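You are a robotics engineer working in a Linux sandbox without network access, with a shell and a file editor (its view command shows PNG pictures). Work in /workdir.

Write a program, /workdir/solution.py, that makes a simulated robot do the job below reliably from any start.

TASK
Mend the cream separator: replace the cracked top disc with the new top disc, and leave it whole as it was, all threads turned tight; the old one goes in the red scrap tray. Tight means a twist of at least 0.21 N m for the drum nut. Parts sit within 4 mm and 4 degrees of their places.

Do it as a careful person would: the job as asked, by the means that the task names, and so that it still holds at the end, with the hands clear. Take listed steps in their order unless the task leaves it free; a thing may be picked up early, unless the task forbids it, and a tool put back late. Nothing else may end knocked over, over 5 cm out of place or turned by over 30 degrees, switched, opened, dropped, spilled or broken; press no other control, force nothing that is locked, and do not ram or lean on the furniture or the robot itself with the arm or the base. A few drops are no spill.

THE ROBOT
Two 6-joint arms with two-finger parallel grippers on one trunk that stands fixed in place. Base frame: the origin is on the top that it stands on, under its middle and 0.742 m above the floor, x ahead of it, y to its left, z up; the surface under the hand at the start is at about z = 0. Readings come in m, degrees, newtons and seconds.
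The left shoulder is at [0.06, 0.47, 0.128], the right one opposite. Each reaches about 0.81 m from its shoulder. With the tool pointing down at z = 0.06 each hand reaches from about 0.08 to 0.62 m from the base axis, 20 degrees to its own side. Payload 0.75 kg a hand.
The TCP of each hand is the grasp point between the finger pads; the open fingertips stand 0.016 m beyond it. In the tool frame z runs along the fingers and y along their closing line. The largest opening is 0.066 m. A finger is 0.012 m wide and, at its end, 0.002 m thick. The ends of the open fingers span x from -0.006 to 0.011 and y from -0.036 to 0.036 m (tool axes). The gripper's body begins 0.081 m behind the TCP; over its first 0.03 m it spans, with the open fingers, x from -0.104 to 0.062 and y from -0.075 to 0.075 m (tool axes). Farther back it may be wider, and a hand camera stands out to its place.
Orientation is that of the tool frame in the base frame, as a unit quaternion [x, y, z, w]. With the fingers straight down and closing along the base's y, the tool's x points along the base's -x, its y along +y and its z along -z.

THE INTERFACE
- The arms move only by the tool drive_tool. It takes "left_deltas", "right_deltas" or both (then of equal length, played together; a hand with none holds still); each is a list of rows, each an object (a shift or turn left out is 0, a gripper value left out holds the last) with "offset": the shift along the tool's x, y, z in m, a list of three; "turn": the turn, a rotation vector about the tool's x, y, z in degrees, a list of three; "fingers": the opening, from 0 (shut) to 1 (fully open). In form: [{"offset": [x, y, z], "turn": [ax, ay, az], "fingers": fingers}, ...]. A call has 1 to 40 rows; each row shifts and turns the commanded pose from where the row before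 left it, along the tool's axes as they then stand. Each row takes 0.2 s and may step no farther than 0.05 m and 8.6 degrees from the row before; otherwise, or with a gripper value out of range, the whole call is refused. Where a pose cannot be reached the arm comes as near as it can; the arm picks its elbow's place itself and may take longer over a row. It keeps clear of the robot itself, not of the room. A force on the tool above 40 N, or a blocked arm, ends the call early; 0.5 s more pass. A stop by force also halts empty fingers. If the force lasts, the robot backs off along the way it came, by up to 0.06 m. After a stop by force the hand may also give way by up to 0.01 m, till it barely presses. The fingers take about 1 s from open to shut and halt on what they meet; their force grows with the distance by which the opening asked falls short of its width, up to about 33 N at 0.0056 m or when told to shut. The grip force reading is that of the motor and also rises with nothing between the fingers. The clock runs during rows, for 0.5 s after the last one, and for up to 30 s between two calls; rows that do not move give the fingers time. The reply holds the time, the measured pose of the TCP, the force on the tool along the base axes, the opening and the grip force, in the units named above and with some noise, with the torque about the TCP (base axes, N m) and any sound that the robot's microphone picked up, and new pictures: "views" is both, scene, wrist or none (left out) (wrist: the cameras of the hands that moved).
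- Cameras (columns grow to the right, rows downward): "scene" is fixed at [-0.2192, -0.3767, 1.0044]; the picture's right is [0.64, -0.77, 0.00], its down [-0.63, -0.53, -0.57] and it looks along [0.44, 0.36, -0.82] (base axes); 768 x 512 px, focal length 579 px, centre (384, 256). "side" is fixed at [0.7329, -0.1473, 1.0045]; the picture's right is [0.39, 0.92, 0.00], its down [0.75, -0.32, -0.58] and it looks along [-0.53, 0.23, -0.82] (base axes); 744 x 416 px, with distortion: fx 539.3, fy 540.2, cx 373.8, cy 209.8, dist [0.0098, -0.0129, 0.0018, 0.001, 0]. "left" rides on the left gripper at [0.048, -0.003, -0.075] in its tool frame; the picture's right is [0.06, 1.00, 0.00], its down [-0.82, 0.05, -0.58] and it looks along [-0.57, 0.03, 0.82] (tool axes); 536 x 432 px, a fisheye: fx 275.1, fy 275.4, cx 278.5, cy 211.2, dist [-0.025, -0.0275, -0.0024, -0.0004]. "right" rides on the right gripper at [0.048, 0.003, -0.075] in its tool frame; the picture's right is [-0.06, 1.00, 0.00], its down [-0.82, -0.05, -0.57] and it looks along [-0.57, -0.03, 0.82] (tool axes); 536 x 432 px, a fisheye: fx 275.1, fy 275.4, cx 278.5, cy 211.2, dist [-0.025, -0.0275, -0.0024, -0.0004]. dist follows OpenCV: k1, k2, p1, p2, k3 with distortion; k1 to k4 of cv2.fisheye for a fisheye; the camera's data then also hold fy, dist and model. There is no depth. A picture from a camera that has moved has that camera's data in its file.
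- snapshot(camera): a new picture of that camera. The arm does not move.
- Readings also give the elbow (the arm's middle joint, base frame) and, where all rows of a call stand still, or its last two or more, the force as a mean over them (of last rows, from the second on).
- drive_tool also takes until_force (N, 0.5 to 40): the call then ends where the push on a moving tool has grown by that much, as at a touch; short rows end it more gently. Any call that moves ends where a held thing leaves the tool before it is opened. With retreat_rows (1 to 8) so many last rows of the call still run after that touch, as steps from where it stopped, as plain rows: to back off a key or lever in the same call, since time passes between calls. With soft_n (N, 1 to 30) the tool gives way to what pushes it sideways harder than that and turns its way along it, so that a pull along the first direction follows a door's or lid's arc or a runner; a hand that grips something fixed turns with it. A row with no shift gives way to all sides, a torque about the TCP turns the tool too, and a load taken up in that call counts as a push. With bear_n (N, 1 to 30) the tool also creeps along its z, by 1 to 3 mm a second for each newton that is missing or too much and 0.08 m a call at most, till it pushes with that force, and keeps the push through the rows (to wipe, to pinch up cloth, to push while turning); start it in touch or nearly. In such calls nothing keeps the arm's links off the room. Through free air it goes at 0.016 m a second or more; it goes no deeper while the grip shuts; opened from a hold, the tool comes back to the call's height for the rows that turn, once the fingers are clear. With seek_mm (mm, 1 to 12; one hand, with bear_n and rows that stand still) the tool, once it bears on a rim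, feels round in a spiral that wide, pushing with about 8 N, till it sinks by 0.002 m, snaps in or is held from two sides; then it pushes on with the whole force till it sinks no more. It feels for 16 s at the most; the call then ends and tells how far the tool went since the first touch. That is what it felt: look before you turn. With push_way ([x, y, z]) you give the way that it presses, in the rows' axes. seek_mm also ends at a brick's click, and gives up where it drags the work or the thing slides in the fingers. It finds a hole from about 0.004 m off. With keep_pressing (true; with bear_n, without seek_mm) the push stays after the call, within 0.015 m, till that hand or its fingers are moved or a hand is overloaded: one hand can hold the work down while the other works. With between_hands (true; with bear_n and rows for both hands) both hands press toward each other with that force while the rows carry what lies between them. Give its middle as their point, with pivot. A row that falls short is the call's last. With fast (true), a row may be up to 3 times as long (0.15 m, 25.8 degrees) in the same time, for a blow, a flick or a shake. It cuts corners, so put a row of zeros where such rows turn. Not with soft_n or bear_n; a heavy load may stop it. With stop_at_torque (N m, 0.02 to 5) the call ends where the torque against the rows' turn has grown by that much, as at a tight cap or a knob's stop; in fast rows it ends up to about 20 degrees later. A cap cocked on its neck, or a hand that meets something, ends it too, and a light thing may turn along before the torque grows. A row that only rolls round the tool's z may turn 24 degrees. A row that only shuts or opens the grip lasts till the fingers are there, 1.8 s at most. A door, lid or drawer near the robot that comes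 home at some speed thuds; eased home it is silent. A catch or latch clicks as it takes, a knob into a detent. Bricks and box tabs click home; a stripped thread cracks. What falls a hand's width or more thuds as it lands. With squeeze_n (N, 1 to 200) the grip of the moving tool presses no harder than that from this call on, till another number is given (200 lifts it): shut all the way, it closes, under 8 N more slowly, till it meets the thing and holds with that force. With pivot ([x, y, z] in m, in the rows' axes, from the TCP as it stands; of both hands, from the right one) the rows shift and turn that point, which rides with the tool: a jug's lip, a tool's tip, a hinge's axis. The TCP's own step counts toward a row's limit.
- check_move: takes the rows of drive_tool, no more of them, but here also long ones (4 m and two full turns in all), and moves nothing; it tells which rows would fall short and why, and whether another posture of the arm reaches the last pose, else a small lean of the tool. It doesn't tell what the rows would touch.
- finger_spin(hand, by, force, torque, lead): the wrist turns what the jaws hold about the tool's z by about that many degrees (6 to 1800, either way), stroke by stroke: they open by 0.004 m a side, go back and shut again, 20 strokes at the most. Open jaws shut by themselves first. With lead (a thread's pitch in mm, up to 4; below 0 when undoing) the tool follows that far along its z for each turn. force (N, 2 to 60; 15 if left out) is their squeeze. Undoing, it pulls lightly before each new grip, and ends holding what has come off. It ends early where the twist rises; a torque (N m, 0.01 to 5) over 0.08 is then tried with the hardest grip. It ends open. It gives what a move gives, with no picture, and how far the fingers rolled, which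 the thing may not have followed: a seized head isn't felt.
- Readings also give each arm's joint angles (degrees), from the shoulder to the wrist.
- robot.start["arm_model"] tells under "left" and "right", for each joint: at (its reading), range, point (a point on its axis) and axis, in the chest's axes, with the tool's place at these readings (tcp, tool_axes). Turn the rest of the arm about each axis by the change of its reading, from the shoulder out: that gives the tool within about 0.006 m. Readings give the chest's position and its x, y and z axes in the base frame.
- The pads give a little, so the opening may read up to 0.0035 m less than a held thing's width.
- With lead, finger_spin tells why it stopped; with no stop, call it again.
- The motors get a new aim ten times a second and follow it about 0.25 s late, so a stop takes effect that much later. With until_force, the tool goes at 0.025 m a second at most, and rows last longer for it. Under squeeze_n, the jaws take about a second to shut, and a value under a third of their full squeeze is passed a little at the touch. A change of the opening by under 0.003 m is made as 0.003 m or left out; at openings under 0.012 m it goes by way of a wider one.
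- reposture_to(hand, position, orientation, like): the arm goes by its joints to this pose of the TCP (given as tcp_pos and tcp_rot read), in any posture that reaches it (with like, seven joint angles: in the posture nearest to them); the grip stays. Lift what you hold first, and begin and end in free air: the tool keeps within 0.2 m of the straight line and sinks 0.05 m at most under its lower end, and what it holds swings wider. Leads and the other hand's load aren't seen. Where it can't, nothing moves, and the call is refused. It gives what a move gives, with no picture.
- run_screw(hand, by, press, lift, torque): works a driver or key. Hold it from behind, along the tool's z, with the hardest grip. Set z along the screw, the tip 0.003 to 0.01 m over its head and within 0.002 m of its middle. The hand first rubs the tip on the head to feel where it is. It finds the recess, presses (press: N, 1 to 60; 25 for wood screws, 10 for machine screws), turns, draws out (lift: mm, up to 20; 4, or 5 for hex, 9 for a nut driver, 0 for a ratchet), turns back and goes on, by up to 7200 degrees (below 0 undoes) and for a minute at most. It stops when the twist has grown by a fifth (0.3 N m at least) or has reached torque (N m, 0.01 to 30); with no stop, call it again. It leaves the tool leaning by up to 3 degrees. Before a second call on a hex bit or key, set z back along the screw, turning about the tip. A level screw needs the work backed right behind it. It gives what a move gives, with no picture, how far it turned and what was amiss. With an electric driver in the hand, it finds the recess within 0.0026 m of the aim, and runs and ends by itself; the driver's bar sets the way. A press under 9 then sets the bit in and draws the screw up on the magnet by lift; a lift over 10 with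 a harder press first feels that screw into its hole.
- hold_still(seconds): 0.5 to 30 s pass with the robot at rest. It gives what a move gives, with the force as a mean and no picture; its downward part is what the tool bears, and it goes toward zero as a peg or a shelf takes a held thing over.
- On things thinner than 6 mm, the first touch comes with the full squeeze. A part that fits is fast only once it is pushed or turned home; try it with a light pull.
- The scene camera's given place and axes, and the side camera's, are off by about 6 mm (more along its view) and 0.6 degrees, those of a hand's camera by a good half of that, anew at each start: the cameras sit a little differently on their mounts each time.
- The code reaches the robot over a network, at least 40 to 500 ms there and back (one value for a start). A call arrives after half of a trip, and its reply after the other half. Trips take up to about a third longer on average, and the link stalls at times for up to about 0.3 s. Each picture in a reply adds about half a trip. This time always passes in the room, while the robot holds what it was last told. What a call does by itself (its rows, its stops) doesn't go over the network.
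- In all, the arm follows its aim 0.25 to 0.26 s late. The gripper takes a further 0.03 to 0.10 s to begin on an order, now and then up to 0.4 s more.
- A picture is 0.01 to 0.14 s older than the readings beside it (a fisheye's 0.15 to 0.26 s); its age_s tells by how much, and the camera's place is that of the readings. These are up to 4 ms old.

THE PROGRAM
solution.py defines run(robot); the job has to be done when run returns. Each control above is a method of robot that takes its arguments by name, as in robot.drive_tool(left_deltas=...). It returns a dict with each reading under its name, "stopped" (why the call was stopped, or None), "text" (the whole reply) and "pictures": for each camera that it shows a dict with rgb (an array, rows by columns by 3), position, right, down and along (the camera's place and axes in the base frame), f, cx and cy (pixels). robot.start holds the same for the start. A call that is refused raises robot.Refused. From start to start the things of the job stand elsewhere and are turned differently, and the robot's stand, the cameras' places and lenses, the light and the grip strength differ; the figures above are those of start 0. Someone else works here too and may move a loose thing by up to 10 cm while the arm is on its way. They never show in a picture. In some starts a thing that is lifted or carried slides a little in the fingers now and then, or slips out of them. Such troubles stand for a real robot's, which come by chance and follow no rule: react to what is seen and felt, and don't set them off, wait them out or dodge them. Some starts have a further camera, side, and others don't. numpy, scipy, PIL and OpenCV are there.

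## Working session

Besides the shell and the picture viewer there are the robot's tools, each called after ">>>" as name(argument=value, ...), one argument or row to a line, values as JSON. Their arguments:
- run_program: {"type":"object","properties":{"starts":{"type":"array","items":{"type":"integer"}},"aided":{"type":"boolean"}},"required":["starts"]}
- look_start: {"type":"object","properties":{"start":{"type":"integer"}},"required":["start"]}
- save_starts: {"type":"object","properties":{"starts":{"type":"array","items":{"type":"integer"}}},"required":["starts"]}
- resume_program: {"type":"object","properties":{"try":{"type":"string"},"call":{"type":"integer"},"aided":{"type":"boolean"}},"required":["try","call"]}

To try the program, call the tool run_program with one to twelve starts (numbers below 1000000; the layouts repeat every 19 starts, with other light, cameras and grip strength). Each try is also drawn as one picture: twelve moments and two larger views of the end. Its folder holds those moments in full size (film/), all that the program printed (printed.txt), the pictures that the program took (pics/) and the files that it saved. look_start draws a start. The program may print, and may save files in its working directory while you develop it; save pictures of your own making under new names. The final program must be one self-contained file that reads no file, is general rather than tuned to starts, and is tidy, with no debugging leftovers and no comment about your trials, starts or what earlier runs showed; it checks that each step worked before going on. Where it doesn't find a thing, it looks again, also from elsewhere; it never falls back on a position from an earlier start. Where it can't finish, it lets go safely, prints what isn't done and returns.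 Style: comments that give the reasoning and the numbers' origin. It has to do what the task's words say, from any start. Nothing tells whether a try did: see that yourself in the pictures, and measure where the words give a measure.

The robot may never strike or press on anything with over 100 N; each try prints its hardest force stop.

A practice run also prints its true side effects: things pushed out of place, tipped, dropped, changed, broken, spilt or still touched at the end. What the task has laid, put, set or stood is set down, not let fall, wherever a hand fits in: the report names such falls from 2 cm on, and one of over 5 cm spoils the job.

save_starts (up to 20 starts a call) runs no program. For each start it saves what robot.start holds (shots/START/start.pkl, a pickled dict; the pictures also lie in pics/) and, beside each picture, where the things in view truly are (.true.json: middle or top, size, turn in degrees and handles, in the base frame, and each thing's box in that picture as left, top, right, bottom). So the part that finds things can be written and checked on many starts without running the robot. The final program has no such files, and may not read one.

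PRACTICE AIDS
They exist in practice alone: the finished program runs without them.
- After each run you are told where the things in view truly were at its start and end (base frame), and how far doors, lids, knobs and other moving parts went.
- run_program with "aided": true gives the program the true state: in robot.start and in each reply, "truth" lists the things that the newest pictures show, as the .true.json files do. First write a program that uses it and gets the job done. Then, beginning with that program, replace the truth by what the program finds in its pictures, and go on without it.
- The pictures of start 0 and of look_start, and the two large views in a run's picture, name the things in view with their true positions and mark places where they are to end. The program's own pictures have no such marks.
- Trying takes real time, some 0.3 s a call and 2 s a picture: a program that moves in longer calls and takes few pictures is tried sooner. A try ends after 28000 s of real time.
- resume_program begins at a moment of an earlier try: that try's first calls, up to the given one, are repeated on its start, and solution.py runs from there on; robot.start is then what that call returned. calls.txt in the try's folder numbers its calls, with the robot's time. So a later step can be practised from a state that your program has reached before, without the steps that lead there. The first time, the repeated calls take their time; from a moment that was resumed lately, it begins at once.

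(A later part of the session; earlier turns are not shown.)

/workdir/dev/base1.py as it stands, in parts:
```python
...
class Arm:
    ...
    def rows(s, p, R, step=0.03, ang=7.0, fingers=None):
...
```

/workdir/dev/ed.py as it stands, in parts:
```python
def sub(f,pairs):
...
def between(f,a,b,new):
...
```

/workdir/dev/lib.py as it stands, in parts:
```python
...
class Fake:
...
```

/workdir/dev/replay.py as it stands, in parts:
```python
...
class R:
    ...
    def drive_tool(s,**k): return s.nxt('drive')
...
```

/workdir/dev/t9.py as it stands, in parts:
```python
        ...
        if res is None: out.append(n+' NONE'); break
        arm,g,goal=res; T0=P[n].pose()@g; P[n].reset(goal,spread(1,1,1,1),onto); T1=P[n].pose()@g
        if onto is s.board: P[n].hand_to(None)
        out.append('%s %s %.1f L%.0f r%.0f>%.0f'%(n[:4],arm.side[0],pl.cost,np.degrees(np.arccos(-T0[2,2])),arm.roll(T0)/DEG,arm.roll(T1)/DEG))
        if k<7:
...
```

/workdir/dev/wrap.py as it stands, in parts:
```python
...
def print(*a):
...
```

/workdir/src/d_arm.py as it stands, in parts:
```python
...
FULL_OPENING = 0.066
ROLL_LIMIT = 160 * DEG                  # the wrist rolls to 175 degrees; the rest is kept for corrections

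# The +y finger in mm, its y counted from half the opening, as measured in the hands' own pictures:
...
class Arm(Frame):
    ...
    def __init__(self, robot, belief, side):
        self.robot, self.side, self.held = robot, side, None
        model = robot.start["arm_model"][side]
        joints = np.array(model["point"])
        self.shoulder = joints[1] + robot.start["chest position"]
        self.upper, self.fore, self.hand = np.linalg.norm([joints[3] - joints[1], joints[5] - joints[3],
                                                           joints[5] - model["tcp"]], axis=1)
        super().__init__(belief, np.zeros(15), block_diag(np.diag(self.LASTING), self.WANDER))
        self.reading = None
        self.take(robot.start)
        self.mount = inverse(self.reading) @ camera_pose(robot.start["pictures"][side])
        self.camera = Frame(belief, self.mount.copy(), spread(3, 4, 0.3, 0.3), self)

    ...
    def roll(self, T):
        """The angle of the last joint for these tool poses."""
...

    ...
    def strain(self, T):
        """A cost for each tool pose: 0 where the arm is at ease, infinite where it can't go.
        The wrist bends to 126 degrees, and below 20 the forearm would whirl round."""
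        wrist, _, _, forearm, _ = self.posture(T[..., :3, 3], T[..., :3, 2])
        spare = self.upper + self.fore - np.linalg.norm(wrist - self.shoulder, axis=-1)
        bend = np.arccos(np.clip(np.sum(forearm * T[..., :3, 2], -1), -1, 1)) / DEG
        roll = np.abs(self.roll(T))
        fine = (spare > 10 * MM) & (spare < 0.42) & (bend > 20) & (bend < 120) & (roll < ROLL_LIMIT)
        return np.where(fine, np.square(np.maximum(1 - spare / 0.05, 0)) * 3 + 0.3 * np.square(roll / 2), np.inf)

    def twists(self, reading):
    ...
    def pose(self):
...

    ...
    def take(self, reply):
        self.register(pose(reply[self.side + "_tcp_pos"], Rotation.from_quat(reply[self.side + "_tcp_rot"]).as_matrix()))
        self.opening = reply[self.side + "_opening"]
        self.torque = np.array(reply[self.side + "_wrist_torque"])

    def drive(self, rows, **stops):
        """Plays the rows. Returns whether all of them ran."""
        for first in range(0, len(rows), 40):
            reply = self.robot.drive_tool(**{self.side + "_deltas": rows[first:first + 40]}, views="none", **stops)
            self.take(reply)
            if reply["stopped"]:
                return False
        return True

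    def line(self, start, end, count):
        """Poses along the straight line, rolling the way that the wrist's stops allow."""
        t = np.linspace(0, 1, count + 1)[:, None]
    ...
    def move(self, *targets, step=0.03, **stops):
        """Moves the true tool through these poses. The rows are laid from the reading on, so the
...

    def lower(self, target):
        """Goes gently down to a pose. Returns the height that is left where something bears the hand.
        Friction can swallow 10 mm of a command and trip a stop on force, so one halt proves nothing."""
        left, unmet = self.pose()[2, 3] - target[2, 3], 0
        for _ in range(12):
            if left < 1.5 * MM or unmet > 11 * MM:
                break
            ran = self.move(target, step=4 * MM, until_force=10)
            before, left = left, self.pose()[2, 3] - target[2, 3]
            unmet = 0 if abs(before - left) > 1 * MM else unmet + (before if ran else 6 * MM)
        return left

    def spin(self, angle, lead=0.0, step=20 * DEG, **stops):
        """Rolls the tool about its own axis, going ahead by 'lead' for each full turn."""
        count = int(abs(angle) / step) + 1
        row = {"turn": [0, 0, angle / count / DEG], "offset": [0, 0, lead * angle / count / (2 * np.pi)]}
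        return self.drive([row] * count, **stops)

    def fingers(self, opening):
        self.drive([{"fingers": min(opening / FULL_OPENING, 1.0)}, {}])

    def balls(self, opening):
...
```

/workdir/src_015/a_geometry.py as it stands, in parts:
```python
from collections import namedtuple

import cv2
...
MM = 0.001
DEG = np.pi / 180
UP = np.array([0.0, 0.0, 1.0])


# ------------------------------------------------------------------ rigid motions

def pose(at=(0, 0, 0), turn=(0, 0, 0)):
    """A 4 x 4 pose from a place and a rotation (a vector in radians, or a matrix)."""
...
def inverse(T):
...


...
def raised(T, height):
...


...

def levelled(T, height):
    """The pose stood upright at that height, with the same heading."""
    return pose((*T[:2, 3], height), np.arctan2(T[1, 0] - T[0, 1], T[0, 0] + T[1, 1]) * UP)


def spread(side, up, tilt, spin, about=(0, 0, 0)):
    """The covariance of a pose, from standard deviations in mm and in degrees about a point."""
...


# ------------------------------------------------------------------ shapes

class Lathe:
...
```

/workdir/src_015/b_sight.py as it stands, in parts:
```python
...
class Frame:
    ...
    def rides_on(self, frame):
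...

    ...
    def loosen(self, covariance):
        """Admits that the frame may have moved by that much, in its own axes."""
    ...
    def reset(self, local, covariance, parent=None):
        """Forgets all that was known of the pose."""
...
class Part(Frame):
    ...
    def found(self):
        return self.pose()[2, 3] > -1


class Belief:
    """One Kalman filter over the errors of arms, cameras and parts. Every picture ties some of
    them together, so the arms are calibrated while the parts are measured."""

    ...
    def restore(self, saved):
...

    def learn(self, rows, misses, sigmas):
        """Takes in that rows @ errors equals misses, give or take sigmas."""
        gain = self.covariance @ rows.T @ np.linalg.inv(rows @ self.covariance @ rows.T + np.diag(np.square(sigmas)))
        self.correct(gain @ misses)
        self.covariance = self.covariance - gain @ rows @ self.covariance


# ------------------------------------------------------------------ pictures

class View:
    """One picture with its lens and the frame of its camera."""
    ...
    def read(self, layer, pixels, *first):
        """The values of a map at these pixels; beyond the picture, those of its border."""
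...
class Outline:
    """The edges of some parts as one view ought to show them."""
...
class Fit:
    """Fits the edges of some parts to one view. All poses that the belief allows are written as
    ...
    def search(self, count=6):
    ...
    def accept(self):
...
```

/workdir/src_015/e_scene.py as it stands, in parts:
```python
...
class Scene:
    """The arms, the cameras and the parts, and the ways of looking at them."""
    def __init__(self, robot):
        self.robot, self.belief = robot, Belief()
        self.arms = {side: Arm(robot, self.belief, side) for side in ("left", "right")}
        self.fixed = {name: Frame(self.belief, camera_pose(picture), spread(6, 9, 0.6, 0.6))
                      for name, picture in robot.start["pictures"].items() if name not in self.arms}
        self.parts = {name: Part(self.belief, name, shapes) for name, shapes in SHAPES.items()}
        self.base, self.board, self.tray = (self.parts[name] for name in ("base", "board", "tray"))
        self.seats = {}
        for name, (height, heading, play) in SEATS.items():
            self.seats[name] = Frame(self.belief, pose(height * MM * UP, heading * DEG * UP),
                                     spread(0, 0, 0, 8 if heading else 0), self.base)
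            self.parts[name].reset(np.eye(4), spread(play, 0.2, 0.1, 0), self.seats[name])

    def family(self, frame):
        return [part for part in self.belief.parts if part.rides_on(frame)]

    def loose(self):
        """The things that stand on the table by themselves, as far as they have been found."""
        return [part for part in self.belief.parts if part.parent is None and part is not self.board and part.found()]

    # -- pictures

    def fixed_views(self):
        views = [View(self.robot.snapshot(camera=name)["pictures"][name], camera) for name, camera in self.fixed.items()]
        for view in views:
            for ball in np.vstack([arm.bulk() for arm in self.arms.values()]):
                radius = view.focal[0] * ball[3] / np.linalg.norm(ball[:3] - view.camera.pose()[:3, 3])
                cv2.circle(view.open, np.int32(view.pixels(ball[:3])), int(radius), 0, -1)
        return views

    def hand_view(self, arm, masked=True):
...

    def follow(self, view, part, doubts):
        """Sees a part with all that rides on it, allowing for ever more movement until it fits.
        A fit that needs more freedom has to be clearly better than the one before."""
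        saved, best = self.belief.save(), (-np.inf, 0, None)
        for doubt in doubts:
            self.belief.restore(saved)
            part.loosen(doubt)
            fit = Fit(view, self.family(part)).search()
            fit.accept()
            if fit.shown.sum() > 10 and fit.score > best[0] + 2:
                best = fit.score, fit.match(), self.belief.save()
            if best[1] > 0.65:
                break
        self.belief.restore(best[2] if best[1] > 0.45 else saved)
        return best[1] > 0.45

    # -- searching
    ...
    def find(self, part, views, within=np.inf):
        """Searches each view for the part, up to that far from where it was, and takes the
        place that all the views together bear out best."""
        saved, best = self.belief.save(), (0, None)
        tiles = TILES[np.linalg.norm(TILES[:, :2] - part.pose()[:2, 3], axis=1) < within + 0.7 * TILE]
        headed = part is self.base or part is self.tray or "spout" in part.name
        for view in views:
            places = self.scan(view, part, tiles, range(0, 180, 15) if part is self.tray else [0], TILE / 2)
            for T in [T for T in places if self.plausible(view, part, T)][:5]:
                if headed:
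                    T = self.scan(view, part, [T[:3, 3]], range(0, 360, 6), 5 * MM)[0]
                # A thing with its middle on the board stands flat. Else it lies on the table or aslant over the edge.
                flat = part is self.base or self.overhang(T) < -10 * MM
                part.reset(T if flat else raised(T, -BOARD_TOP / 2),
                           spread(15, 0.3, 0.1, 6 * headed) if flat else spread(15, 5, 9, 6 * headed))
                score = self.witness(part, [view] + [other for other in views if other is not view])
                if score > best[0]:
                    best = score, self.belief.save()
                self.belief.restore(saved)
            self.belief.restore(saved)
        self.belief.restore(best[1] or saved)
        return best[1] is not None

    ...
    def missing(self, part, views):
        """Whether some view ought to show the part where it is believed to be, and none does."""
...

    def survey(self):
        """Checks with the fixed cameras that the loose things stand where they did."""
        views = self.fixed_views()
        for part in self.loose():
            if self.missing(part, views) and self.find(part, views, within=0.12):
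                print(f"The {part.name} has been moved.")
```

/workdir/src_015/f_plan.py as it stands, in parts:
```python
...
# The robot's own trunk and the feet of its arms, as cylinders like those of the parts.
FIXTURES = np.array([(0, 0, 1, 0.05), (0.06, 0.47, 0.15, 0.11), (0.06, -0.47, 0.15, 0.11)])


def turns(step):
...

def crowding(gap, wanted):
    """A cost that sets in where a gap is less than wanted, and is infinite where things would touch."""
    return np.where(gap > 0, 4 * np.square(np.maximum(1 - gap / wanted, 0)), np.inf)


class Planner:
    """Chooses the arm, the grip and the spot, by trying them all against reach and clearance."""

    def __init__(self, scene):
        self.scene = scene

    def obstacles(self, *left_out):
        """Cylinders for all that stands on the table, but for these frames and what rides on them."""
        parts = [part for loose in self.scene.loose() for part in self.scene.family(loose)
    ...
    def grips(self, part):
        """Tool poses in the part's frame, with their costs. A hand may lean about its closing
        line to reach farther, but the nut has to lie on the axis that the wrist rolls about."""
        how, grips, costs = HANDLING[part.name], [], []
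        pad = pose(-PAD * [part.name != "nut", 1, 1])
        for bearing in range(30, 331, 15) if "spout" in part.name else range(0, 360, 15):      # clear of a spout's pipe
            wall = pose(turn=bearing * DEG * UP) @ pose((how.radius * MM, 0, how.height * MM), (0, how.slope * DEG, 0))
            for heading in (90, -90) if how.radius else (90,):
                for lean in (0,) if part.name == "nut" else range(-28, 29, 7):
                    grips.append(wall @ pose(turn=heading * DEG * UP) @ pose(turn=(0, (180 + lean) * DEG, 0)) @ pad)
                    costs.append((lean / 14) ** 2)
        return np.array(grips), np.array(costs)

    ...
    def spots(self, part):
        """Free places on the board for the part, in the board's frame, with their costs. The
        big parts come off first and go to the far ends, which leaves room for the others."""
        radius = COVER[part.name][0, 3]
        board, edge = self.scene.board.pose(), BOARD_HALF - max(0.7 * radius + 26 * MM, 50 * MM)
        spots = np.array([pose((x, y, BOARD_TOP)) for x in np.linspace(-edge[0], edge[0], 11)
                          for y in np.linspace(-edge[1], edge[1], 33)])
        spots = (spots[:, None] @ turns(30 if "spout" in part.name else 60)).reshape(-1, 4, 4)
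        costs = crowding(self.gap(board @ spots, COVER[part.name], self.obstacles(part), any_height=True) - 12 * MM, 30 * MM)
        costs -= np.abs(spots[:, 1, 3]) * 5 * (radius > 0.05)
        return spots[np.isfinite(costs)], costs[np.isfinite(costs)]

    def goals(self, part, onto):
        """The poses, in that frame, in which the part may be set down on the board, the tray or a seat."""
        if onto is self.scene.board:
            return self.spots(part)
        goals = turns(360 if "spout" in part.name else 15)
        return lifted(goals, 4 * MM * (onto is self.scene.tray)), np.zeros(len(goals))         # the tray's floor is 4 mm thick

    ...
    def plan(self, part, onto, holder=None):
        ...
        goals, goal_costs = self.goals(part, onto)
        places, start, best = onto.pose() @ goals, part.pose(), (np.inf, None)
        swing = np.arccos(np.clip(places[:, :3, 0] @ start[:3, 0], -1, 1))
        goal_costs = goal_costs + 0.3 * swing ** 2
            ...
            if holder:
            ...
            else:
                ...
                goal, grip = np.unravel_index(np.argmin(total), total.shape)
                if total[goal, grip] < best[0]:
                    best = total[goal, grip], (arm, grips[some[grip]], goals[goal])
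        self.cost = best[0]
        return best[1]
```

View /workdir/v/a.png

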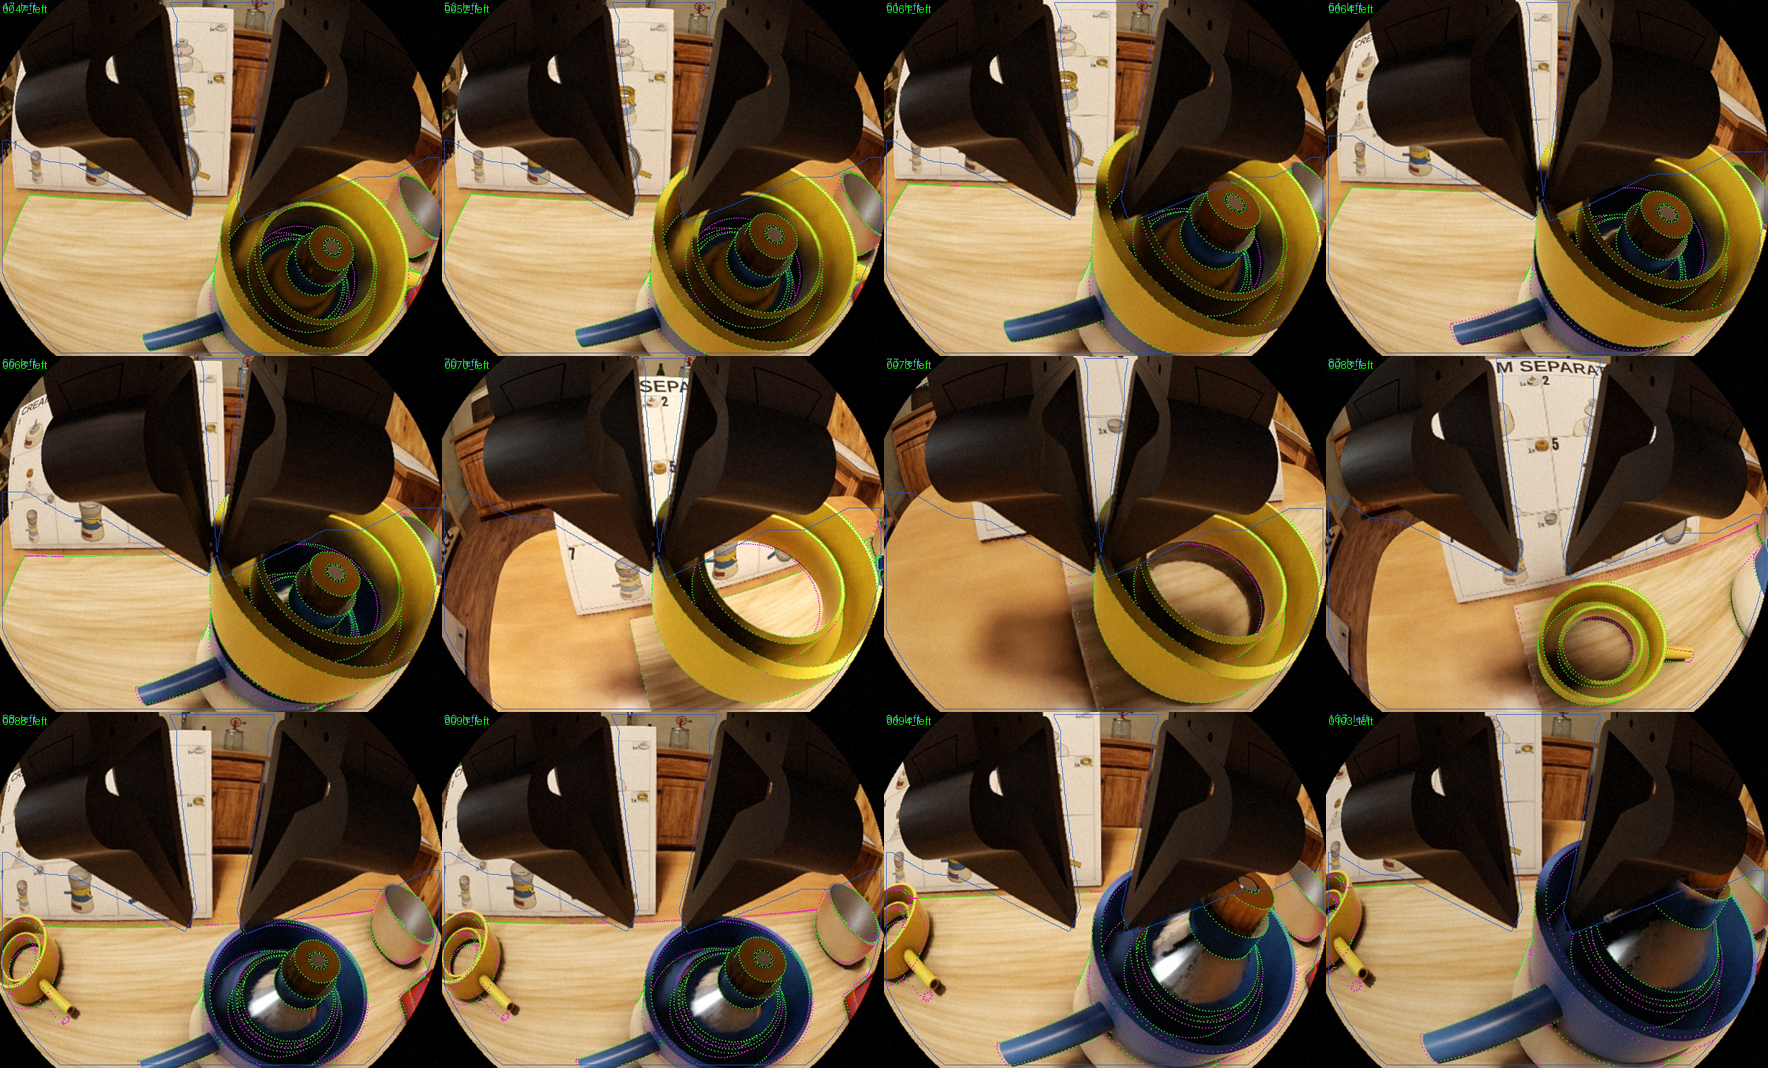

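```bash
cd /workdir; for s in 2 8; do awk '/== [0-9]+ put/{print} /until_force/{print} /lower left/{print}' runs/016_start$s/log.txt | sed -E 's/\{.until_force.: 10\}//; s/ T \[[^]]*\]//; s/ op .* j [-0-9.]+//' | cut -c1-150 | tail -62; done
```

```text
    == 281 put right old disc tray 
    287 377s r 5 d [-0.7 -0.9 14.1] [ 0.1 -0.1 -0.7]   -> [ 273.3 -350.7   55.1] F [-2.7, -0.5, 10.0]  
    288 378s r 2 d [1.9 0.4 2.1] [-0.   0.3 -0.2]   -> [ 273.6 -350.6   54.9] F [-1.5, -1.1, 16.1]  
    289 379s r 2 d [2.2 0.5 1.8] [-0.1  0.5 -0.1]   -> [ 273.7 -350.6   54.8] F [-1.4, -0.4, 21.6]  
    290 380s r 2 d [2.2 0.6 1.7] [-0.1  0.5 -0.1]   -> [ 273.7 -350.6   54.8] F [0.2, 1.1, 23.9]  
    291 381s r 2 d [2.2 0.6 1.7] [-0.1  0.5 -0.1]   -> [ 273.7 -350.6   54.7] F [1.3, 1.2, 27.6]  
    292 382s r 2 d [2.2 0.6 1.6] [-0.1  0.6  0. ]   -> [ 273.8 -350.6   54.7] F [-0.5, -0.4, 32.1]  
    293 383s r 2 d [2.3 0.7 1.6] [-0.3  0.4  0. ]   -> [ 273.7 -350.6   54.6] F [2.7, 1.3, 33.2]  
         lower left 1.8
    308 398s r 6 d [ 1.   1.  18.5] [ 0.2 -0.5 -0.4]   -> [ 174.7 -206.5   45.5] F [-0.2, -0.4, 0.9]  
         lower left -0.5
    == 315 put right new disc  
    321 413s r 7 d [ 3.4 -0.7 23.6] [ 0.  -0.1 -0.4]   -> [358.3 -60.3 168.5] F [3.1, 3.4, 0.7]  
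         lower left -8.5
    333 426s r 11 d [ 2.7 -0.5 38.1] [0.2 0.6 0.3]   -> [357.4 -58.3 158.7] F [-0.5, -1.3, -1.3] stopped in row 10 (right hand): the force on the tool
    334 427s r 6 d [ 2.4 -0.3 19. ] [ 0.2  1.1 -0. ]   -> [357.7 -59.2 159.7] F [-2.5, -2.6, -1.5] stopped in row 5 (right hand): the force on the too
    335 429s r 7 d [ 1.7  0.4 20.1] [-0.   0.8  0.1]   -> [357.5 -58.2 145.6] F [1.1, -0.8, 1.4]  
    336 430s r 3 d [ 1.2 -0.1  5.9] [-0.1 -0.2 -0. ]   -> [357.6 -58.5 140.3] F [-0.5, 1.1, 6.6]  
         lower left 0.7
    353 447s r 7 d [ 2.9  0.5 21. ] [-0.3 -0.1 -0.1]   -> [ 402.8 -202.4   59.7] F [0.6, 0.9, 1.5]  
         lower left 1.0
    == 360 put right hood  
    366 463s r 12 d [ 3.6 -0.5 41. ] [ 0.2  0.  -0.1]   -> [356.5 -57.  160.7] F [2.0, 2.5, 0.5]  
         lower left -7.1
    371 468s r 6 d [ 0.7 -0.7 19.2] [-0.3  0.2  0.2]   -> [358.4 -57.4 156.5] F [1.4, 2.4, 0.8]  
    372 470s r 4 d [2.4 0.  8.1] [-0.1  0.9 -0. ]   -> [357.7 -58.3 153.7] F [1.0, 0.9, 0.8]  
    373 471s r 3 d [1.  0.1 5.4] [ 0.1  0.6 -0.2]   -> [356.4 -59.  149.6] F [-1.3, 0.4, -0.2]  
         lower left 1.4
    388 486s r 7 d [-0.9 -0.1 20.7] [ 0.  -0.1 -0.2]   -> [ 271.9 -202.6   31. ] F [0.6, 0.1, 1.6]  
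         lower left -1.1
    414 515s r 3 d [ 0.3 -0.7  6.5] [ 0.3  0.3 -0. ]   -> [357.1 -62.5 172.6] F [-2.5, -2.8, -2.4] stopped in row 3 (right hand): the force on the too
    415 516s r 2 d [ 1.2 -0.1  2.8] [ 0.2  0.4 -0.2]   -> [358.5 -61.3 172.6] F [-0.1, 0.4, 0.5]  
    416 517s r 2 d [-0.6  0.4  2.9] [-0.1 -0.1 -0.2]   -> [358.1 -61.2 170.9] F [2.1, 2.9, 9.3]  
         lower left 1.2
    497 674s l 8 d [ 6.2  0.2 23.7] [-0.1  0.2  0.1]   -> [303.  263.5  53.7] F [-0.5, 0.2, 1.2]  
         lower left -0.5
    == 504 put left blue spout  
    517 698s l 14 d [15.  -0.4 47.4] [0.1 0.1 0.7]   -> [365.8  -3.8 141.8] F [3.2, -4.9, 0.4]  
         lower left -11.8
    522 704s l 9 d [ 9.2  0.  29.2] [0.3 0.3 0.2]   -> [364.3  -2.7 126.3] F [3.2, -4.3, 0.6]  
    523 705s l 3 d [1.1 0.1 4.2] [-0.1  0.3  0.1]   -> [364.   -2.5 124.5] F [1.8, -4.8, -0.3]  
    524 706s l 2 d [0.3 0.  2.6] [0.  0.1 0.1]   -> [364.5  -2.9 123.6] F [2.4, -3.3, 0.0]  
    525 707s l 2 d [0.6 0.3 1.5] [-0.1  0.3  0.1]   -> [364.   -2.6 123.4] F [-0.7, 2.0, -1.7]  
         lower left 1.4
    539 722s l 8 d [ 9.3  1.4 22.9] [0.4 0.2 0.6]   -> [461.2 298.9  60.7] F [0.3, -1.0, 1.6]  
         lower left -0.5
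    == 549 put left yellow spout  
    556 742s l 11 d [14.3 -1.5 33.5] [0.2 0.  0.2]   -> [372.   -6.8 162.4] F [1.9, -5.2, 2.0]  
         lower left -10.8
    561 747s l 5 d [ 5.7 -0.7 12.2] [-0.6  0.2  0. ]   -> [373.6  -5.8 167.1] F [-0.7, 1.2, -1.9]  
    562 748s l 3 d [ 3.2 -0.5  5. ] [-0.3  0.6  0.5]   -> [372.5  -5.9 163.5] F [1.4, -2.8, -0.1]  
    563 749s l 2 d [0.9 0.2 2.1] [-0.2  0.6  0.2]   -> [370.8  -5.1 165.4] F [-1.6, 3.3, -1.7]  
    564 750s l 3 d [-0.1 -0.   4.5] [-0.2 -0.  -0.2]   -> [371.6  -5.7 165. ] F [-2.3, 4.0, -2.4]  
    565 751s l 2 d [0.6 0.3 3.8] [-0.1  0.1 -0.2]   -> [372.7  -6.5 163.6] F [-0.9, 1.0, 0.4]  
    566 752s l 2 d [1.3 0.7 2. ] [-0.1  0.2  0.2]   -> [373.1  -7.2 161.5] F [-0.3, -2.7, 7.4]  
         lower left 0.2
    581 771s r 9 d [-0.8 -6.8 29.6] [ 0.1 -0.1  0.3]   -> [ 436.5 -431.9   84.8] F [0.0, -0.8, 1.0]  
         lower left -2.2
    == 592 put right bowl  
    599 792s r 4 d [-0.2 -0.6  9.4] [ 0.2 -0.1  0.2]   -> [ 362.3 -134.6  230.7] F [4.1, 3.5, -0.1]  
    600 793s r 2 d [ 0.6 -0.6  2.8] [ 0.5  0.2 -0.2]   -> [ 362.1 -135.8  228.5] F [3.7, 4.3, 1.9]  
         lower left 0.6
         lower left 1.5
    235 358s r 6 d [ 7.1 -0.4 18. ] [ 0.4 -0.   0.4]   -> [355.7  44.  145.9] F [2.7, 4.6, 0.3]  
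         lower left 0.9
    == 244 put right old disc tray 
    250 377s r 5 d [ 4.6  1.2 12.8] [-0.   0.3 -0.2]   -> [ 267.9 -250.8   57.9] F [-2.1, -2.1, 9.4]  
    251 378s r 2 d [ 1.9 -0.5  2.2] [-0.1  0.4  0.2]   -> [ 268.8 -249.7   57.6] F [-1.5, -1.8, 12.9]  
    252 379s r 2 d [ 3.2 -0.7  1.4] [-0.1  0.8  0.3]   -> [ 268.8 -249.7   57.6] F [-1.0, 0.1, 16.2]  
    253 380s r 2 d [ 3.2 -0.7  1.3] [-0.1  1.   0.3]   -> [ 268.9 -249.7   57.6] F [2.0, 2.2, 14.4]  
    254 381s r 2 d [ 3.2 -0.7  1.3] [0.3 0.8 0.5]   -> [ 268.6 -250.1   57.4] F [1.0, 2.9, 18.6]  
    255 382s r 2 d [ 2.7 -0.6  1.3] [0.4 0.4 0.3]   -> [ 268.4 -250.7   57.3] F [1.3, 3.6, 21.3]  
         lower left 2.1
    270 400s r 6 d [ 7.2 -0.3 17. ] [ 0.2 -0.2  0.1]   -> [ 166.8 -131.6   47.3] F [0.1, 1.0, 1.5]  
         lower left 1.1
    == 277 put right new disc  
    283 417s r 8 d [ 7.4 -0.5 23.9] [-0.2  0.2  0.2]   -> [353.1  44.4 184. ] F [2.4, 5.4, 1.3]  
    284 418s r 2 d [ 1.5 -0.2  3.2] [-0.3  0.1  0.3]   -> [352.9  44.5 179.6] F [3.0, 4.4, 2.0]  
         lower left -0.8
    286 422s r 11 d [12.6 -1.9 33.7] [-0.1 -0.2  0.6]   -> [353.   44.8 145. ] F [2.2, 2.9, 3.4]  
         lower left 1.5
    302 446s l 7 d [ 6.2  0.9 21.5] [ 0.   0.3 -0.2]   -> [251.2 -52.3  57.2] F [0.4, -0.3, 1.2]  
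         lower left 1.0
    == 314 put left hood  
    319 467s l 12 d [ 8.5 -1.1 40.5] [-0.5  0.2  0.4]   -> [359.4  49.8 169.3] F [2.9, -3.6, 0.3]  
    320 468s l 2 d [ 0.3 -0.1  2.5] [ 0.4 -0.1 -0.1]   -> [359.2  49.9 167.2] F [2.3, -3.6, 0.2]  
         lower left 0.4
    322 471s l 7 d [ 4.1 -0.7 19.8] [0.4 0.2 0.1]   -> [357.9  49.3 153.7] F [1.1, -1.6, 0.7]  
    323 472s l 3 d [1.6 1.5 6.7] [ 0.3  0.4 -0.4]   -> [358.3  49.8 150.4] F [-0.3, 0.9, -1.0]  
    324 474s l 2 d [0.5 1.1 3.6] [ 0.3  0.4 -0.4]   -> [358.8  50.  147.3] F [-1.6, 1.2, 1.5]  
         lower left 0.5
    339 491s l 6 d [-1.5 -0.3 19.4] [-0.3 -0.2  0.3]   -> [440.8 378.5  30.6] F [1.3, 0.2, 1.1]  
         lower left -1.1
    358 517s l 4 d [0.1 0.7 9.8] [-0.4  0.2  0.1]   -> [360.9  50.1 172.2] F [2.8, -5.1, 3.5]  
    359 518s l 2 d [-0.7  0.4  1.7] [-0.4 -0.3 -0.1]   -> [360.9  50.1 172.1] F [3.6, -5.6, 2.8]  
    360 520s l 2 d [-0.7  0.4  1.6] [-0.4 -0.4 -0.2]   -> [360.6  50.6 173.1] F [2.3, -2.4, -2.6]  
    361 521s l 2 d [-0.2  0.1  2.6] [-0.1 -0.4 -0.1]   -> [360.6  50.7 173.2] F [3.5, -3.5, -1.7]  
    362 522s l 2 d [-0.1  0.2  2.7] [-0.1 -0.5  0.2]   -> [360.6  50.7 173.2] F [2.1, -3.4, -0.8]  
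    363 523s l 2 d [-0.1  0.2  2.7] [-0.1 -0.5  0.2]   -> [360.7  50.6 172.5] F [3.3, -5.5, -0.3]  
    364 524s l 2 d [-0.2  0.3  2. ] [-0.3 -0.2  0.1]   -> [360.6  50.7 172.3] F [4.7, -6.8, 0.6]  
    365 525s l 2 d [-0.1  0.2  1.8] [-0.3 -0.2  0.1]   -> [360.6  50.7 172.2] F [2.8, -4.2, 3.6]  
         lower left 1.7
    436 677s l 8 d [-0.6 -2.6 25.5] [-0.1  0.1  0.1]   -> [217.6 155.2  53.8] F [0.6, 0.2, 1.6]  
         lower left 0.7
    == 443 put left blue spout  
    449 696s l 14 d [-2.  -0.5 49.6] [0.  0.3 0.4]   -> [303.   62.6 152.9] F [0.4, -1.2, 0.6]  
         lower left -0.2
    457 705s l 9 d [-2.3 -0.3 29.6] [-0.4 -0.3  0.3]   -> [302.9  61.4 126.7] F [1.4, -3.7, -0.6]  
    458 706s l 3 d [ 0.9 -1.2  5.4] [0.6 0.6 0.2]   -> [301.7  62.7 124. ] F [2.4, -1.8, -0.1]  
    459 707s l 2 d [0.1 0.3 2.6] [0.5 0.4 0.2]   -> [300.8  63.3 123.9] F [-1.5, 2.4, -0.9]  
    460 708s l 2 d [-0.3  1.3  2.5] [ 0.3  0.3 -0.2]   -> [300.9  63.4 121.5] F [-2.1, 3.4, -0.2]  
         lower left 0.1
    476 728s l 8 d [ 0.2 -0.4 24.9] [0.1 0.3 0.2]   -> [413.9 323.7  59.9] F [-0.3, -0.6, 1.1]  
         lower left 0.1
    == 482 put left yellow spout  
    488 746s l 11 d [ 0.2 -0.9 39. ] [0.3 0.1 0.1]   -> [369.3 111.7 171. ] F [1.6, -2.5, 0.9]  
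         lower left -2.9
    501 760s l 5 d [ 0.1 -0.2 13.9] [ 0.   0.1 -0.2]   -> [368.  112.6 162.4] F [2.1, -1.4, 3.8]  
         lower left 0.7
    516 777s l 9 d [-0.6  2.1 29.1] [0.3 0.2 0.2]   -> [275.3 425.6  84.4] F [0.3, -0.4, 1.1]  
         lower left 0.1
    == 522 put left bowl  
    528 793s l 4 d [ 0.2 -0.1 10.9] [ 0.1 -0.3  0.2]   -> [363.8 125.  226.9] F [3.8, -4.0, 0.4]  
         lower left 0.7
```

```bash
cd /workdir; for s in 0 1 2 3 4 5 7 8; do echo -n "$s: "; awk '/screw_down/{f=1} f&&/NUT/{gsub(/[][]/," "); printf "%s/%s ", $2, $NF}' runs/016_start$s/log.txt; echo; done; grep -h "fingers\| 0.0 ->" runs/016_start2/log.txt | cut -c1-200 | sed -E 's/.*(op [-0-9. ]+).*/\1/' | tr '\n' ';'
```

```text
0: 8.3/0.01 7.0/0.02 5.6/0.05 4.1/0.03 2.8/0.08 1.5/0.02 -0.0/0.04 -0.4/-0.02 
1: 8.5/0.03 7.1/0.05 5.6/0.03 4.2/0.07 2.8/0.06 1.5/0.05 0.0/0. -0.6/-0.15 
2: 8.5/0.05 7.3/0.06 5.9/0.03 4.6/0.02 3.2/0.03 2.0/-0.01 0.4/0.06 -0.1/-0.13 
3: 8.0/0.02 6.4/0.02 5.2/0.02 3.8/0.05 2.4/0.06 0.8/0.01 -0.6/0.03 -0.5/-0.05 
4: 8.7/0.05 7.2/0.01 5.8/0.06 4.3/0. 2.9/0.05 1.5/0.06 0.1/0.05 -0.2/-0.08 
5: 8.5/0.07 7.0/0.04 5.7/-0.02 4.1/0.01 2.6/0.04 1.6/0.06 0.1/0.04 -0.3/-0.06 
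7: 8.2/0.03 6.7/0.03 5.2/0.07 3.7/0.03 2.2/0.04 0.7/0.03 -0.8/0.04 -0.3/-0.09 
8: 8.4/0.05 6.9/0.05 5.6/0.05 4.0/0.03 2.5/0.02 1.0/0.01 -0.4/0.04 0.4/-0.03 
op 3.2 32.9 ;op 2.5 32.9 ;op 2.5 33.0 ;op 28.8 32.9 ;op 28.5 32.7 ;op 28.3 33.3 ;op 28.8 32.8 ;op 26.7 32.7 ;op 28.3 33.2 ;op 28.8 32.8 ;op 27.0 33.1 ;op 37.5 32.6 ;op 24.8 32.9 ;op 23.5 32.9 ;op 37.5 33.0 ;op 27.0 33.0 ;op 28.8 32.9 ;op 28.5 32.9 ;op 28.5 33.0 ;op 28.8 33.2 ;op 26.7 33.1 ;op 28.8 33.2 ;op 28.3 32.2 ;op 2.5 33.2 ;op 3.5 33.3 ;op 3.2 32.4 ;
```

```bash
cd /workdir; rm -rf src_016; cp -r src src_016; cat > dev/e1.py <<'EOF'
exec(open('/workdir/dev/ed.py').read())
sub('src/a_geometry.py',[
("from collections import namedtuple\n","from collections import Counter, namedtuple\nfrom contextlib import suppress\nfrom types import SimpleNamespace\n"),
('''UP = np.array([0.0, 0.0, 1.0])
''','''UP = np.array([0.0, 0.0, 1.0])


class Mishap(Exception):
    """A step didn't work out, but may do so at another attempt."""
'''),
('''def levelled(T, height):
    """The pose stood upright at that height, with the same heading."""
    return pose((*T[:2, 3], height), np.arctan2(T[1, 0] - T[0, 1], T[0, 0] + T[1, 1]) * UP)
''','''def heading_of(T):
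    return np.arctan2(T[1, 0] - T[0, 1], T[0, 0] + T[1, 1])


def levelled(T, height):
    """The pose stood upright at that height, with the same heading."""
    return pose((*T[:2, 3], height), heading_of(T) * UP)
'''),
('''# ------------------------------------------------------------------ shapes
''','''def crowding(gap, wanted):
    """A cost that sets in where a gap is less than wanted, and is infinite where there is none."""
    return np.where(gap > 0, 4 * np.square(np.maximum(1 - gap / wanted, 0)), np.inf)


# ------------------------------------------------------------------ shapes
'''),
])
between('src/b_sight.py','''
    def learn(''','''

# ------------------------------------------------------------------ pictures''','')
sub('src/b_sight.py',[('''        return self.pose()[2, 3] > -1
''','''        return self.pose()[2, 3] > -1

    def detail(self, shape):
        """One of the part's shapes, to be fitted by itself."""
        return SimpleNamespace(pose=self.pose, jacobian=self.jacobian, shapes=[shape])
''')])
sub('src/d_arm.py',[
("ROLL_LIMIT = 160 * DEG                  # the wrist rolls to 175 degrees; the rest is kept for corrections\n",
 "ROLL_LIMIT = 170 * DEG                  # the wrist rolls to 175 degrees\n"),
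('''        self.robot, self.side, self.held = robot, side, None
''','''        self.robot, self.side = robot, side
        self.held, self.wide = None, FULL_OPENING       # the part in the hand, and the opening that frees it
'''),
('''        The wrist bends to 126 degrees, and below 20 the forearm would whirl round."""''',
 '''        The wrist bends to 126 degrees, and below 15 the forearm would whirl round."""'''),
('''        fine = (spare > 10 * MM) & (spare < 0.42) & (bend > 20) & (bend < 120) & (roll < ROLL_LIMIT)
        return np.where(fine, np.square(np.maximum(1 - spare / 0.05, 0)) * 3 + 0.3 * np.square(roll / 2), np.inf)
''','''        return (2 * crowding(np.minimum(spare - 4 * MM, 0.44 - spare), 45 * MM) + 0.3 * np.square(roll / 2)
                + 3 * crowding(np.minimum(bend - 15, 124 - bend), 10) + 3 * crowding(ROLL_LIMIT - roll, 20 * DEG))
'''),
('''        self.torque = np.array(reply[self.side + "_wrist_torque"])
''','''        self.push = reply[self.side + "_wrist_force"][2]
        self.twist = -self.reading[:3, 2] @ reply[self.side + "_wrist_torque"]

    def has_lost(self):
        """Whether the fingers have shut much farther than the held part would let them."""
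        width = HANDLING[self.held.name].width * MM if self.held else 0
        return self.held and self.opening < max(width - 6 * MM, 0.45 * width)
'''),
('''            reply = self.robot.drive_tool(**{self.side + "_deltas": rows[first:first + 40]}, views="none", **stops)
            self.take(reply)
''','''            try:
                reply = self.robot.drive_tool(**{self.side + "_deltas": rows[first:first + 40]}, views="none", **stops)
            except self.robot.Refused as refusal:
                raise Mishap(f"a move was refused ({refusal})") from None
            self.take(reply)
            if self.has_lost():
                raise Mishap(f"the {self.held.name} has slipped out of the fingers")
'''),
('''        self.drive([{"fingers": min(opening / FULL_OPENING, 1.0)}, {}])
''','''        self.wide = opening or self.wide
        self.drive([{"fingers": opening / FULL_OPENING}, {}])
'''),
])
between('src/d_arm.py','    def lower(','    def spin(','''    def lower(self, target):
        """Goes gently down to a pose. Returns the height that is left where something bears the hand.
        A long way ends up to 12 mm too low, so it is aimed short. Friction reads as up to 7 N
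        and can trip a stop on force, so it takes twice that, or two stops, to prove a touch."""
        left, halts = self.pose()[2, 3] - target[2, 3], 0
        for _ in range(12):
            if left < 1.5 * MM:
                break
            ran = self.move(raised(target, 8 * MM * (left > 16 * MM)), step=4 * MM, until_force=10)
            before, left = left, self.pose()[2, 3] - target[2, 3]
            halts = halts + (not ran) if before - left < 1 * MM else 0
            if halts > 1 or self.push > 14:
                break
        return left

''')
sub('src/e_scene.py',[
('''            self.parts[name].reset(np.eye(4), spread(play, 0.2, 0.1, 0), self.seats[name])
''','''            self.parts[name].reset(np.eye(4), spread(play, 0.2, 0.1, 0), self.seats[name])
        self.seats["new disc"] = self.seats["old disc"]
        self.spouts = [self.parts["blue spout"], self.parts["yellow spout"]]
'''),
('''    # -- pictures
''','''    def jostle(self):
        """Admits that a touch may have pushed the separator, and the spouts on it within their play."""
        self.base.loosen(spread(0.6, 0, 0, 0))
        for spout in self.spouts:
            if spout.rides_on(self.base):
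                spout.loosen(spread(0.7, 0, 0, 1.5))

    # -- pictures
'''),
('''    def follow(self, view, part, doubts):
''','''    def follow(self, view, part, doubts, only=None, least=0.45):
'''),
('''            fit = Fit(view, self.family(part)).search()
            fit.accept()
            if fit.shown''','''            fit = Fit(view, only or self.family(part)).search()
            fit.accept()
            if fit.shown'''),
('''        self.belief.restore(best[2] if best[1] > 0.45 else saved)
        return best[1] > 0.45
''','''        self.belief.restore(best[2] if best[1] > least else saved)
        return best[1] > least

    def see_pipes(self, view):
        """A spout's ring fits however it is turned, so its heading is found from its pipe alone."""
        for spout in self.spouts:
            self.follow(view, spout, [0, spread(0, 0, 0, 6)], [spout.detail(spout.shapes[1])], least=0.6)
'''),
])
between('src/e_scene.py','    def survey(',None,'''    def survey(self):
        """Checks with the fixed cameras that the loose things stand where they did. Returns those that don't."""
        views, moved = self.fixed_views(), []
        for part in self.loose():
            before = part.pose()[:3, 3]
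            part.loosen(spread(1.5, 0, 0, 0))       # fixed cameras and hands never quite agree
            if self.missing(part, views) and self.find(part, views, within=0.12):
                moved += [part] * bool(np.linalg.norm(part.pose()[:3, 3] - before) > 15 * MM)
        for view in views:
            self.see_pipes(view)
        return moved
''')
between('src/f_plan.py','def crowding(','class Planner','')
sub('src/f_plan.py',[
('''(0.06, -0.47, 0.15, 0.11)])
''','''(0.06, -0.47, 0.15, 0.11)])
Plan = namedtuple("Plan", "cost arm grip goal")
'''),
('''        line to reach farther, but the nut has to lie on the axis that the wrist rolls about."""''',
'''        line to reach farther, but the nut has to lie on the axis that the wrist rolls about.
        A spout is best taken beside its pipe, where the hand's camera sees how that points."""'''),
('''        for bearing in range(30, 331, 15) if "spout" in part.name else range(0, 360, 15):      # clear of a spout's pipe
''','''        piped = part in self.scene.spouts
        for bearing in range(30, 331, 15) if piped else range(0, 360, 15):
'''),
('''                    costs.append((lean / 14) ** 2)
''','''                    costs.append((lean / 14) ** 2 + 8 * (piped and bearing * np.sign(heading) % 360 > 45))
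'''),
('''turns(30 if "spout" in part.name else 60)''','''turns(30 if part in self.scene.spouts else 60)'''),
('''turns(360 if "spout" in part.name else 15)''','''turns(360 if part in self.scene.spouts else 15)'''),
('''        places, start, best = onto.pose() @ goals, part.pose(), (np.inf, None)
''','''        places, start, best = onto.pose() @ goals, part.pose(), Plan(np.inf, None, None, None)
'''),
('''                if total[goal, grip] < best[0]:
                    best = total[goal, grip], (arm, grips[some[grip]], goals[goal])
        self.cost = best[0]
        return best[1]
''','''                if total[goal, grip] < best.cost:
                    best = Plan(total[goal, grip], arm, grips[some[grip]], goals[goal])
        return best if best.arm else None
'''),
])
sub('src/e_scene.py',[('''headed = part is self.base or part is self.tray or "spout" in part.name''','''headed = part in (self.base, self.tray, *self.spouts)''')])
sub('dev/t9.py',[("arm,g,goal=res;","cost,arm,g,goal=res;"),("pl.cost","cost"),("arm.roll(T1)/DEG))","arm.roll(T1)/DEG)+(' b%.0f'%(np.degrees(np.arctan2(g[1,3],g[0,3]))) if 'spout' in n else ''))")])
EOF
python dev/e1.py; cat > dev/t10.py <<'EOF'
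exec(open('/workdir/dev/lib.py').read())
r=Fake(2); s=Scene(r); pl=Planner(s); arm=s.arms['left']; arm.opening=0.003
for n in ('blue spout','yellow spout'):
    p=s.parts[n]; G,C=pl.grips(p); k=0
    view=s.hand_view(arm)
    for b in range(30,331,15):
        for h in (90,-90):
            out=[]
            for lean in range(-28,29,7):
                p.reset(inverse(G[k]),np.zeros((6,6)),arm); c=C[k]; k+=1
                o=Outline(view,[p.detail(p.shapes[1])]); out.append(o.weights[o.open].sum())
            if max(out)>10: print(n,b,h,'cost %.0f'%c,np.round(out))
    p.reset(pose((0,0,-9)),np.zeros((6,6)))
EOF
export OMP_NUM_THREADS=1 OPENBLAS_NUM_THREADS=1; python dev/t10.py
```

```text
blue spout 30 90 cost 4 [57. 57. 59. 64. 73. 73. 73. 73. 73.]
blue spout 30 -90 cost 12 [ 0.  1.  2.  4.  6.  7. 10. 12. 12.]
blue spout 45 90 cost 4 [18. 19. 21. 24. 29. 36. 45. 58. 70.]
blue spout 45 -90 cost 12 [ 5.  9. 14. 17. 21. 23. 25. 28. 28.]
blue spout 60 90 cost 12 [ 9.  8. 10. 12. 15. 20. 27. 34. 43.]
blue spout 60 -90 cost 12 [12. 17. 19. 22. 26. 27. 28. 30. 31.]
blue spout 75 90 cost 12 [ 8.  8.  8. 10. 13. 16. 19. 25. 33.]
blue spout 90 90 cost 12 [ 6.  9. 11. 15. 16. 17. 21. 26. 35.]
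blue spout 105 90 cost 12 [ 2.  6. 10. 17. 21. 28. 35. 44. 48.]
blue spout 120 90 cost 12 [ 0.  3.  5. 10. 17. 27. 44. 45. 40.]
blue spout 135 90 cost 12 [ 0.  0.  1.  6. 16. 30. 41. 37. 33.]
blue spout 150 90 cost 12 [ 0.  0.  0.  5. 18. 33. 33. 31. 28.]
blue spout 165 90 cost 12 [ 0.  0.  0.  1. 10. 19. 25. 24. 23.]
blue spout 165 -90 cost 12 [ 0.  0.  2.  8. 13. 17. 11. 10.  4.]
blue spout 180 90 cost 12 [ 0.  0.  4. 13. 15. 18. 19. 22. 21.]
blue spout 180 -90 cost 12 [ 0.  6. 12. 16. 18. 23. 24. 26. 25.]
blue spout 195 -90 cost 12 [ 0.  0.  4. 12. 22. 29. 30. 28. 28.]
blue spout 210 -90 cost 12 [ 0.  0.  0.  1.  8. 19. 32. 34. 30.]
blue spout 225 -90 cost 12 [ 0.  0.  0.  0.  5. 16. 29. 40. 37.]
blue spout 240 -90 cost 12 [ 0.  0.  2.  3.  9. 17. 30. 47. 42.]
blue spout 255 -90 cost 12 [ 0.  3.  2.  6.  9. 10. 14. 21. 30.]
blue spout 270 -90 cost 12 [ 0.  1.  3.  3.  4.  5.  6. 12. 21.]
blue spout 285 -90 cost 12 [ 0.  0.  0.  1.  5.  7. 11. 16. 25.]
blue spout 300 90 cost 12 [17. 25. 31. 33. 34. 37. 37. 40. 38.]
blue spout 300 -90 cost 12 [ 3.  3.  4.  7. 11. 17. 21. 30. 41.]
blue spout 315 90 cost 12 [ 3.  7. 11. 14. 16. 19. 22. 23. 25.]
blue spout 315 -90 cost 4 [18. 18. 20. 25. 31. 40. 53. 64. 71.]
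blue spout 330 -90 cost 4 [77. 76. 75. 76. 76. 75. 76. 76. 73.]
yellow spout 30 90 cost 4 [54. 54. 57. 61. 71. 71. 70. 71. 71.]
yellow spout 30 -90 cost 12 [ 0.  1.  2.  4.  6.  8.  9. 10. 11.]
yellow spout 45 90 cost 4 [18. 18. 20. 23. 28. 34. 43. 55. 67.]
yellow spout 45 -90 cost 12 [ 6.  7. 13. 17. 20. 24. 25. 25. 28.]
yellow spout 60 90 cost 12 [ 9.  8.  9. 11. 15. 20. 25. 32. 42.]
yellow spout 60 -90 cost 12 [13. 17. 19. 21. 24. 26. 27. 28. 29.]
yellow spout 75 90 cost 12 [ 8.  8.  8.  9. 12. 16. 18. 24. 32.]
yellow spout 90 90 cost 12 [ 6.  8. 11. 15. 16. 17. 19. 25. 34.]
yellow spout 105 90 cost 12 [ 2.  7.  9. 15. 19. 26. 35. 43. 47.]
yellow spout 120 90 cost 12 [ 1.  3.  5. 10. 17. 27. 42. 44. 40.]
yellow spout 135 90 cost 12 [ 0.  0.  1.  6. 15. 29. 40. 37. 33.]
yellow spout 150 90 cost 12 [ 0.  0.  0.  4. 17. 31. 32. 30. 27.]
yellow spout 165 90 cost 12 [ 0.  0.  0.  0. 11. 18. 26. 26. 24.]
yellow spout 165 -90 cost 12 [ 0.  0.  4.  8. 14. 19. 11.  9.  4.]
yellow spout 180 90 cost 12 [ 0.  0.  3. 13. 16. 17. 21. 22. 23.]
yellow spout 180 -90 cost 12 [ 0.  6. 13. 16. 20. 23. 23. 26. 24.]
yellow spout 195 -90 cost 12 [ 0.  0.  4. 12. 23. 30. 29. 27. 27.]
yellow spout 210 -90 cost 12 [ 0.  0.  0.  1.  8. 19. 32. 33. 30.]
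yellow spout 225 -90 cost 12 [ 0.  0.  0.  0.  4. 15. 27. 38. 35.]
yellow spout 240 -90 cost 12 [ 0.  0.  1.  3.  8. 17. 27. 45. 42.]
yellow spout 255 -90 cost 12 [ 0.  3.  2.  6.  8. 11. 14. 18. 28.]
yellow spout 270 -90 cost 12 [ 0.  1.  3.  3.  4.  4.  8. 11. 20.]
yellow spout 285 -90 cost 12 [ 0.  0.  0.  1.  5.  7.  9. 16. 23.]
yellow spout 300 90 cost 12 [17. 24. 31. 32. 33. 35. 37. 37. 38.]
yellow spout 300 -90 cost 12 [ 3.  3.  4.  6. 11. 16. 20. 28. 38.]
yellow spout 315 90 cost 12 [ 4.  6. 11. 13. 15. 20. 23. 23. 24.]
yellow spout 315 -90 cost 4 [17. 17. 20. 24. 30. 38. 49. 59. 67.]
yellow spout 330 -90 cost 4 [75. 73. 73. 73. 73. 73. 71. 71. 70.]
```

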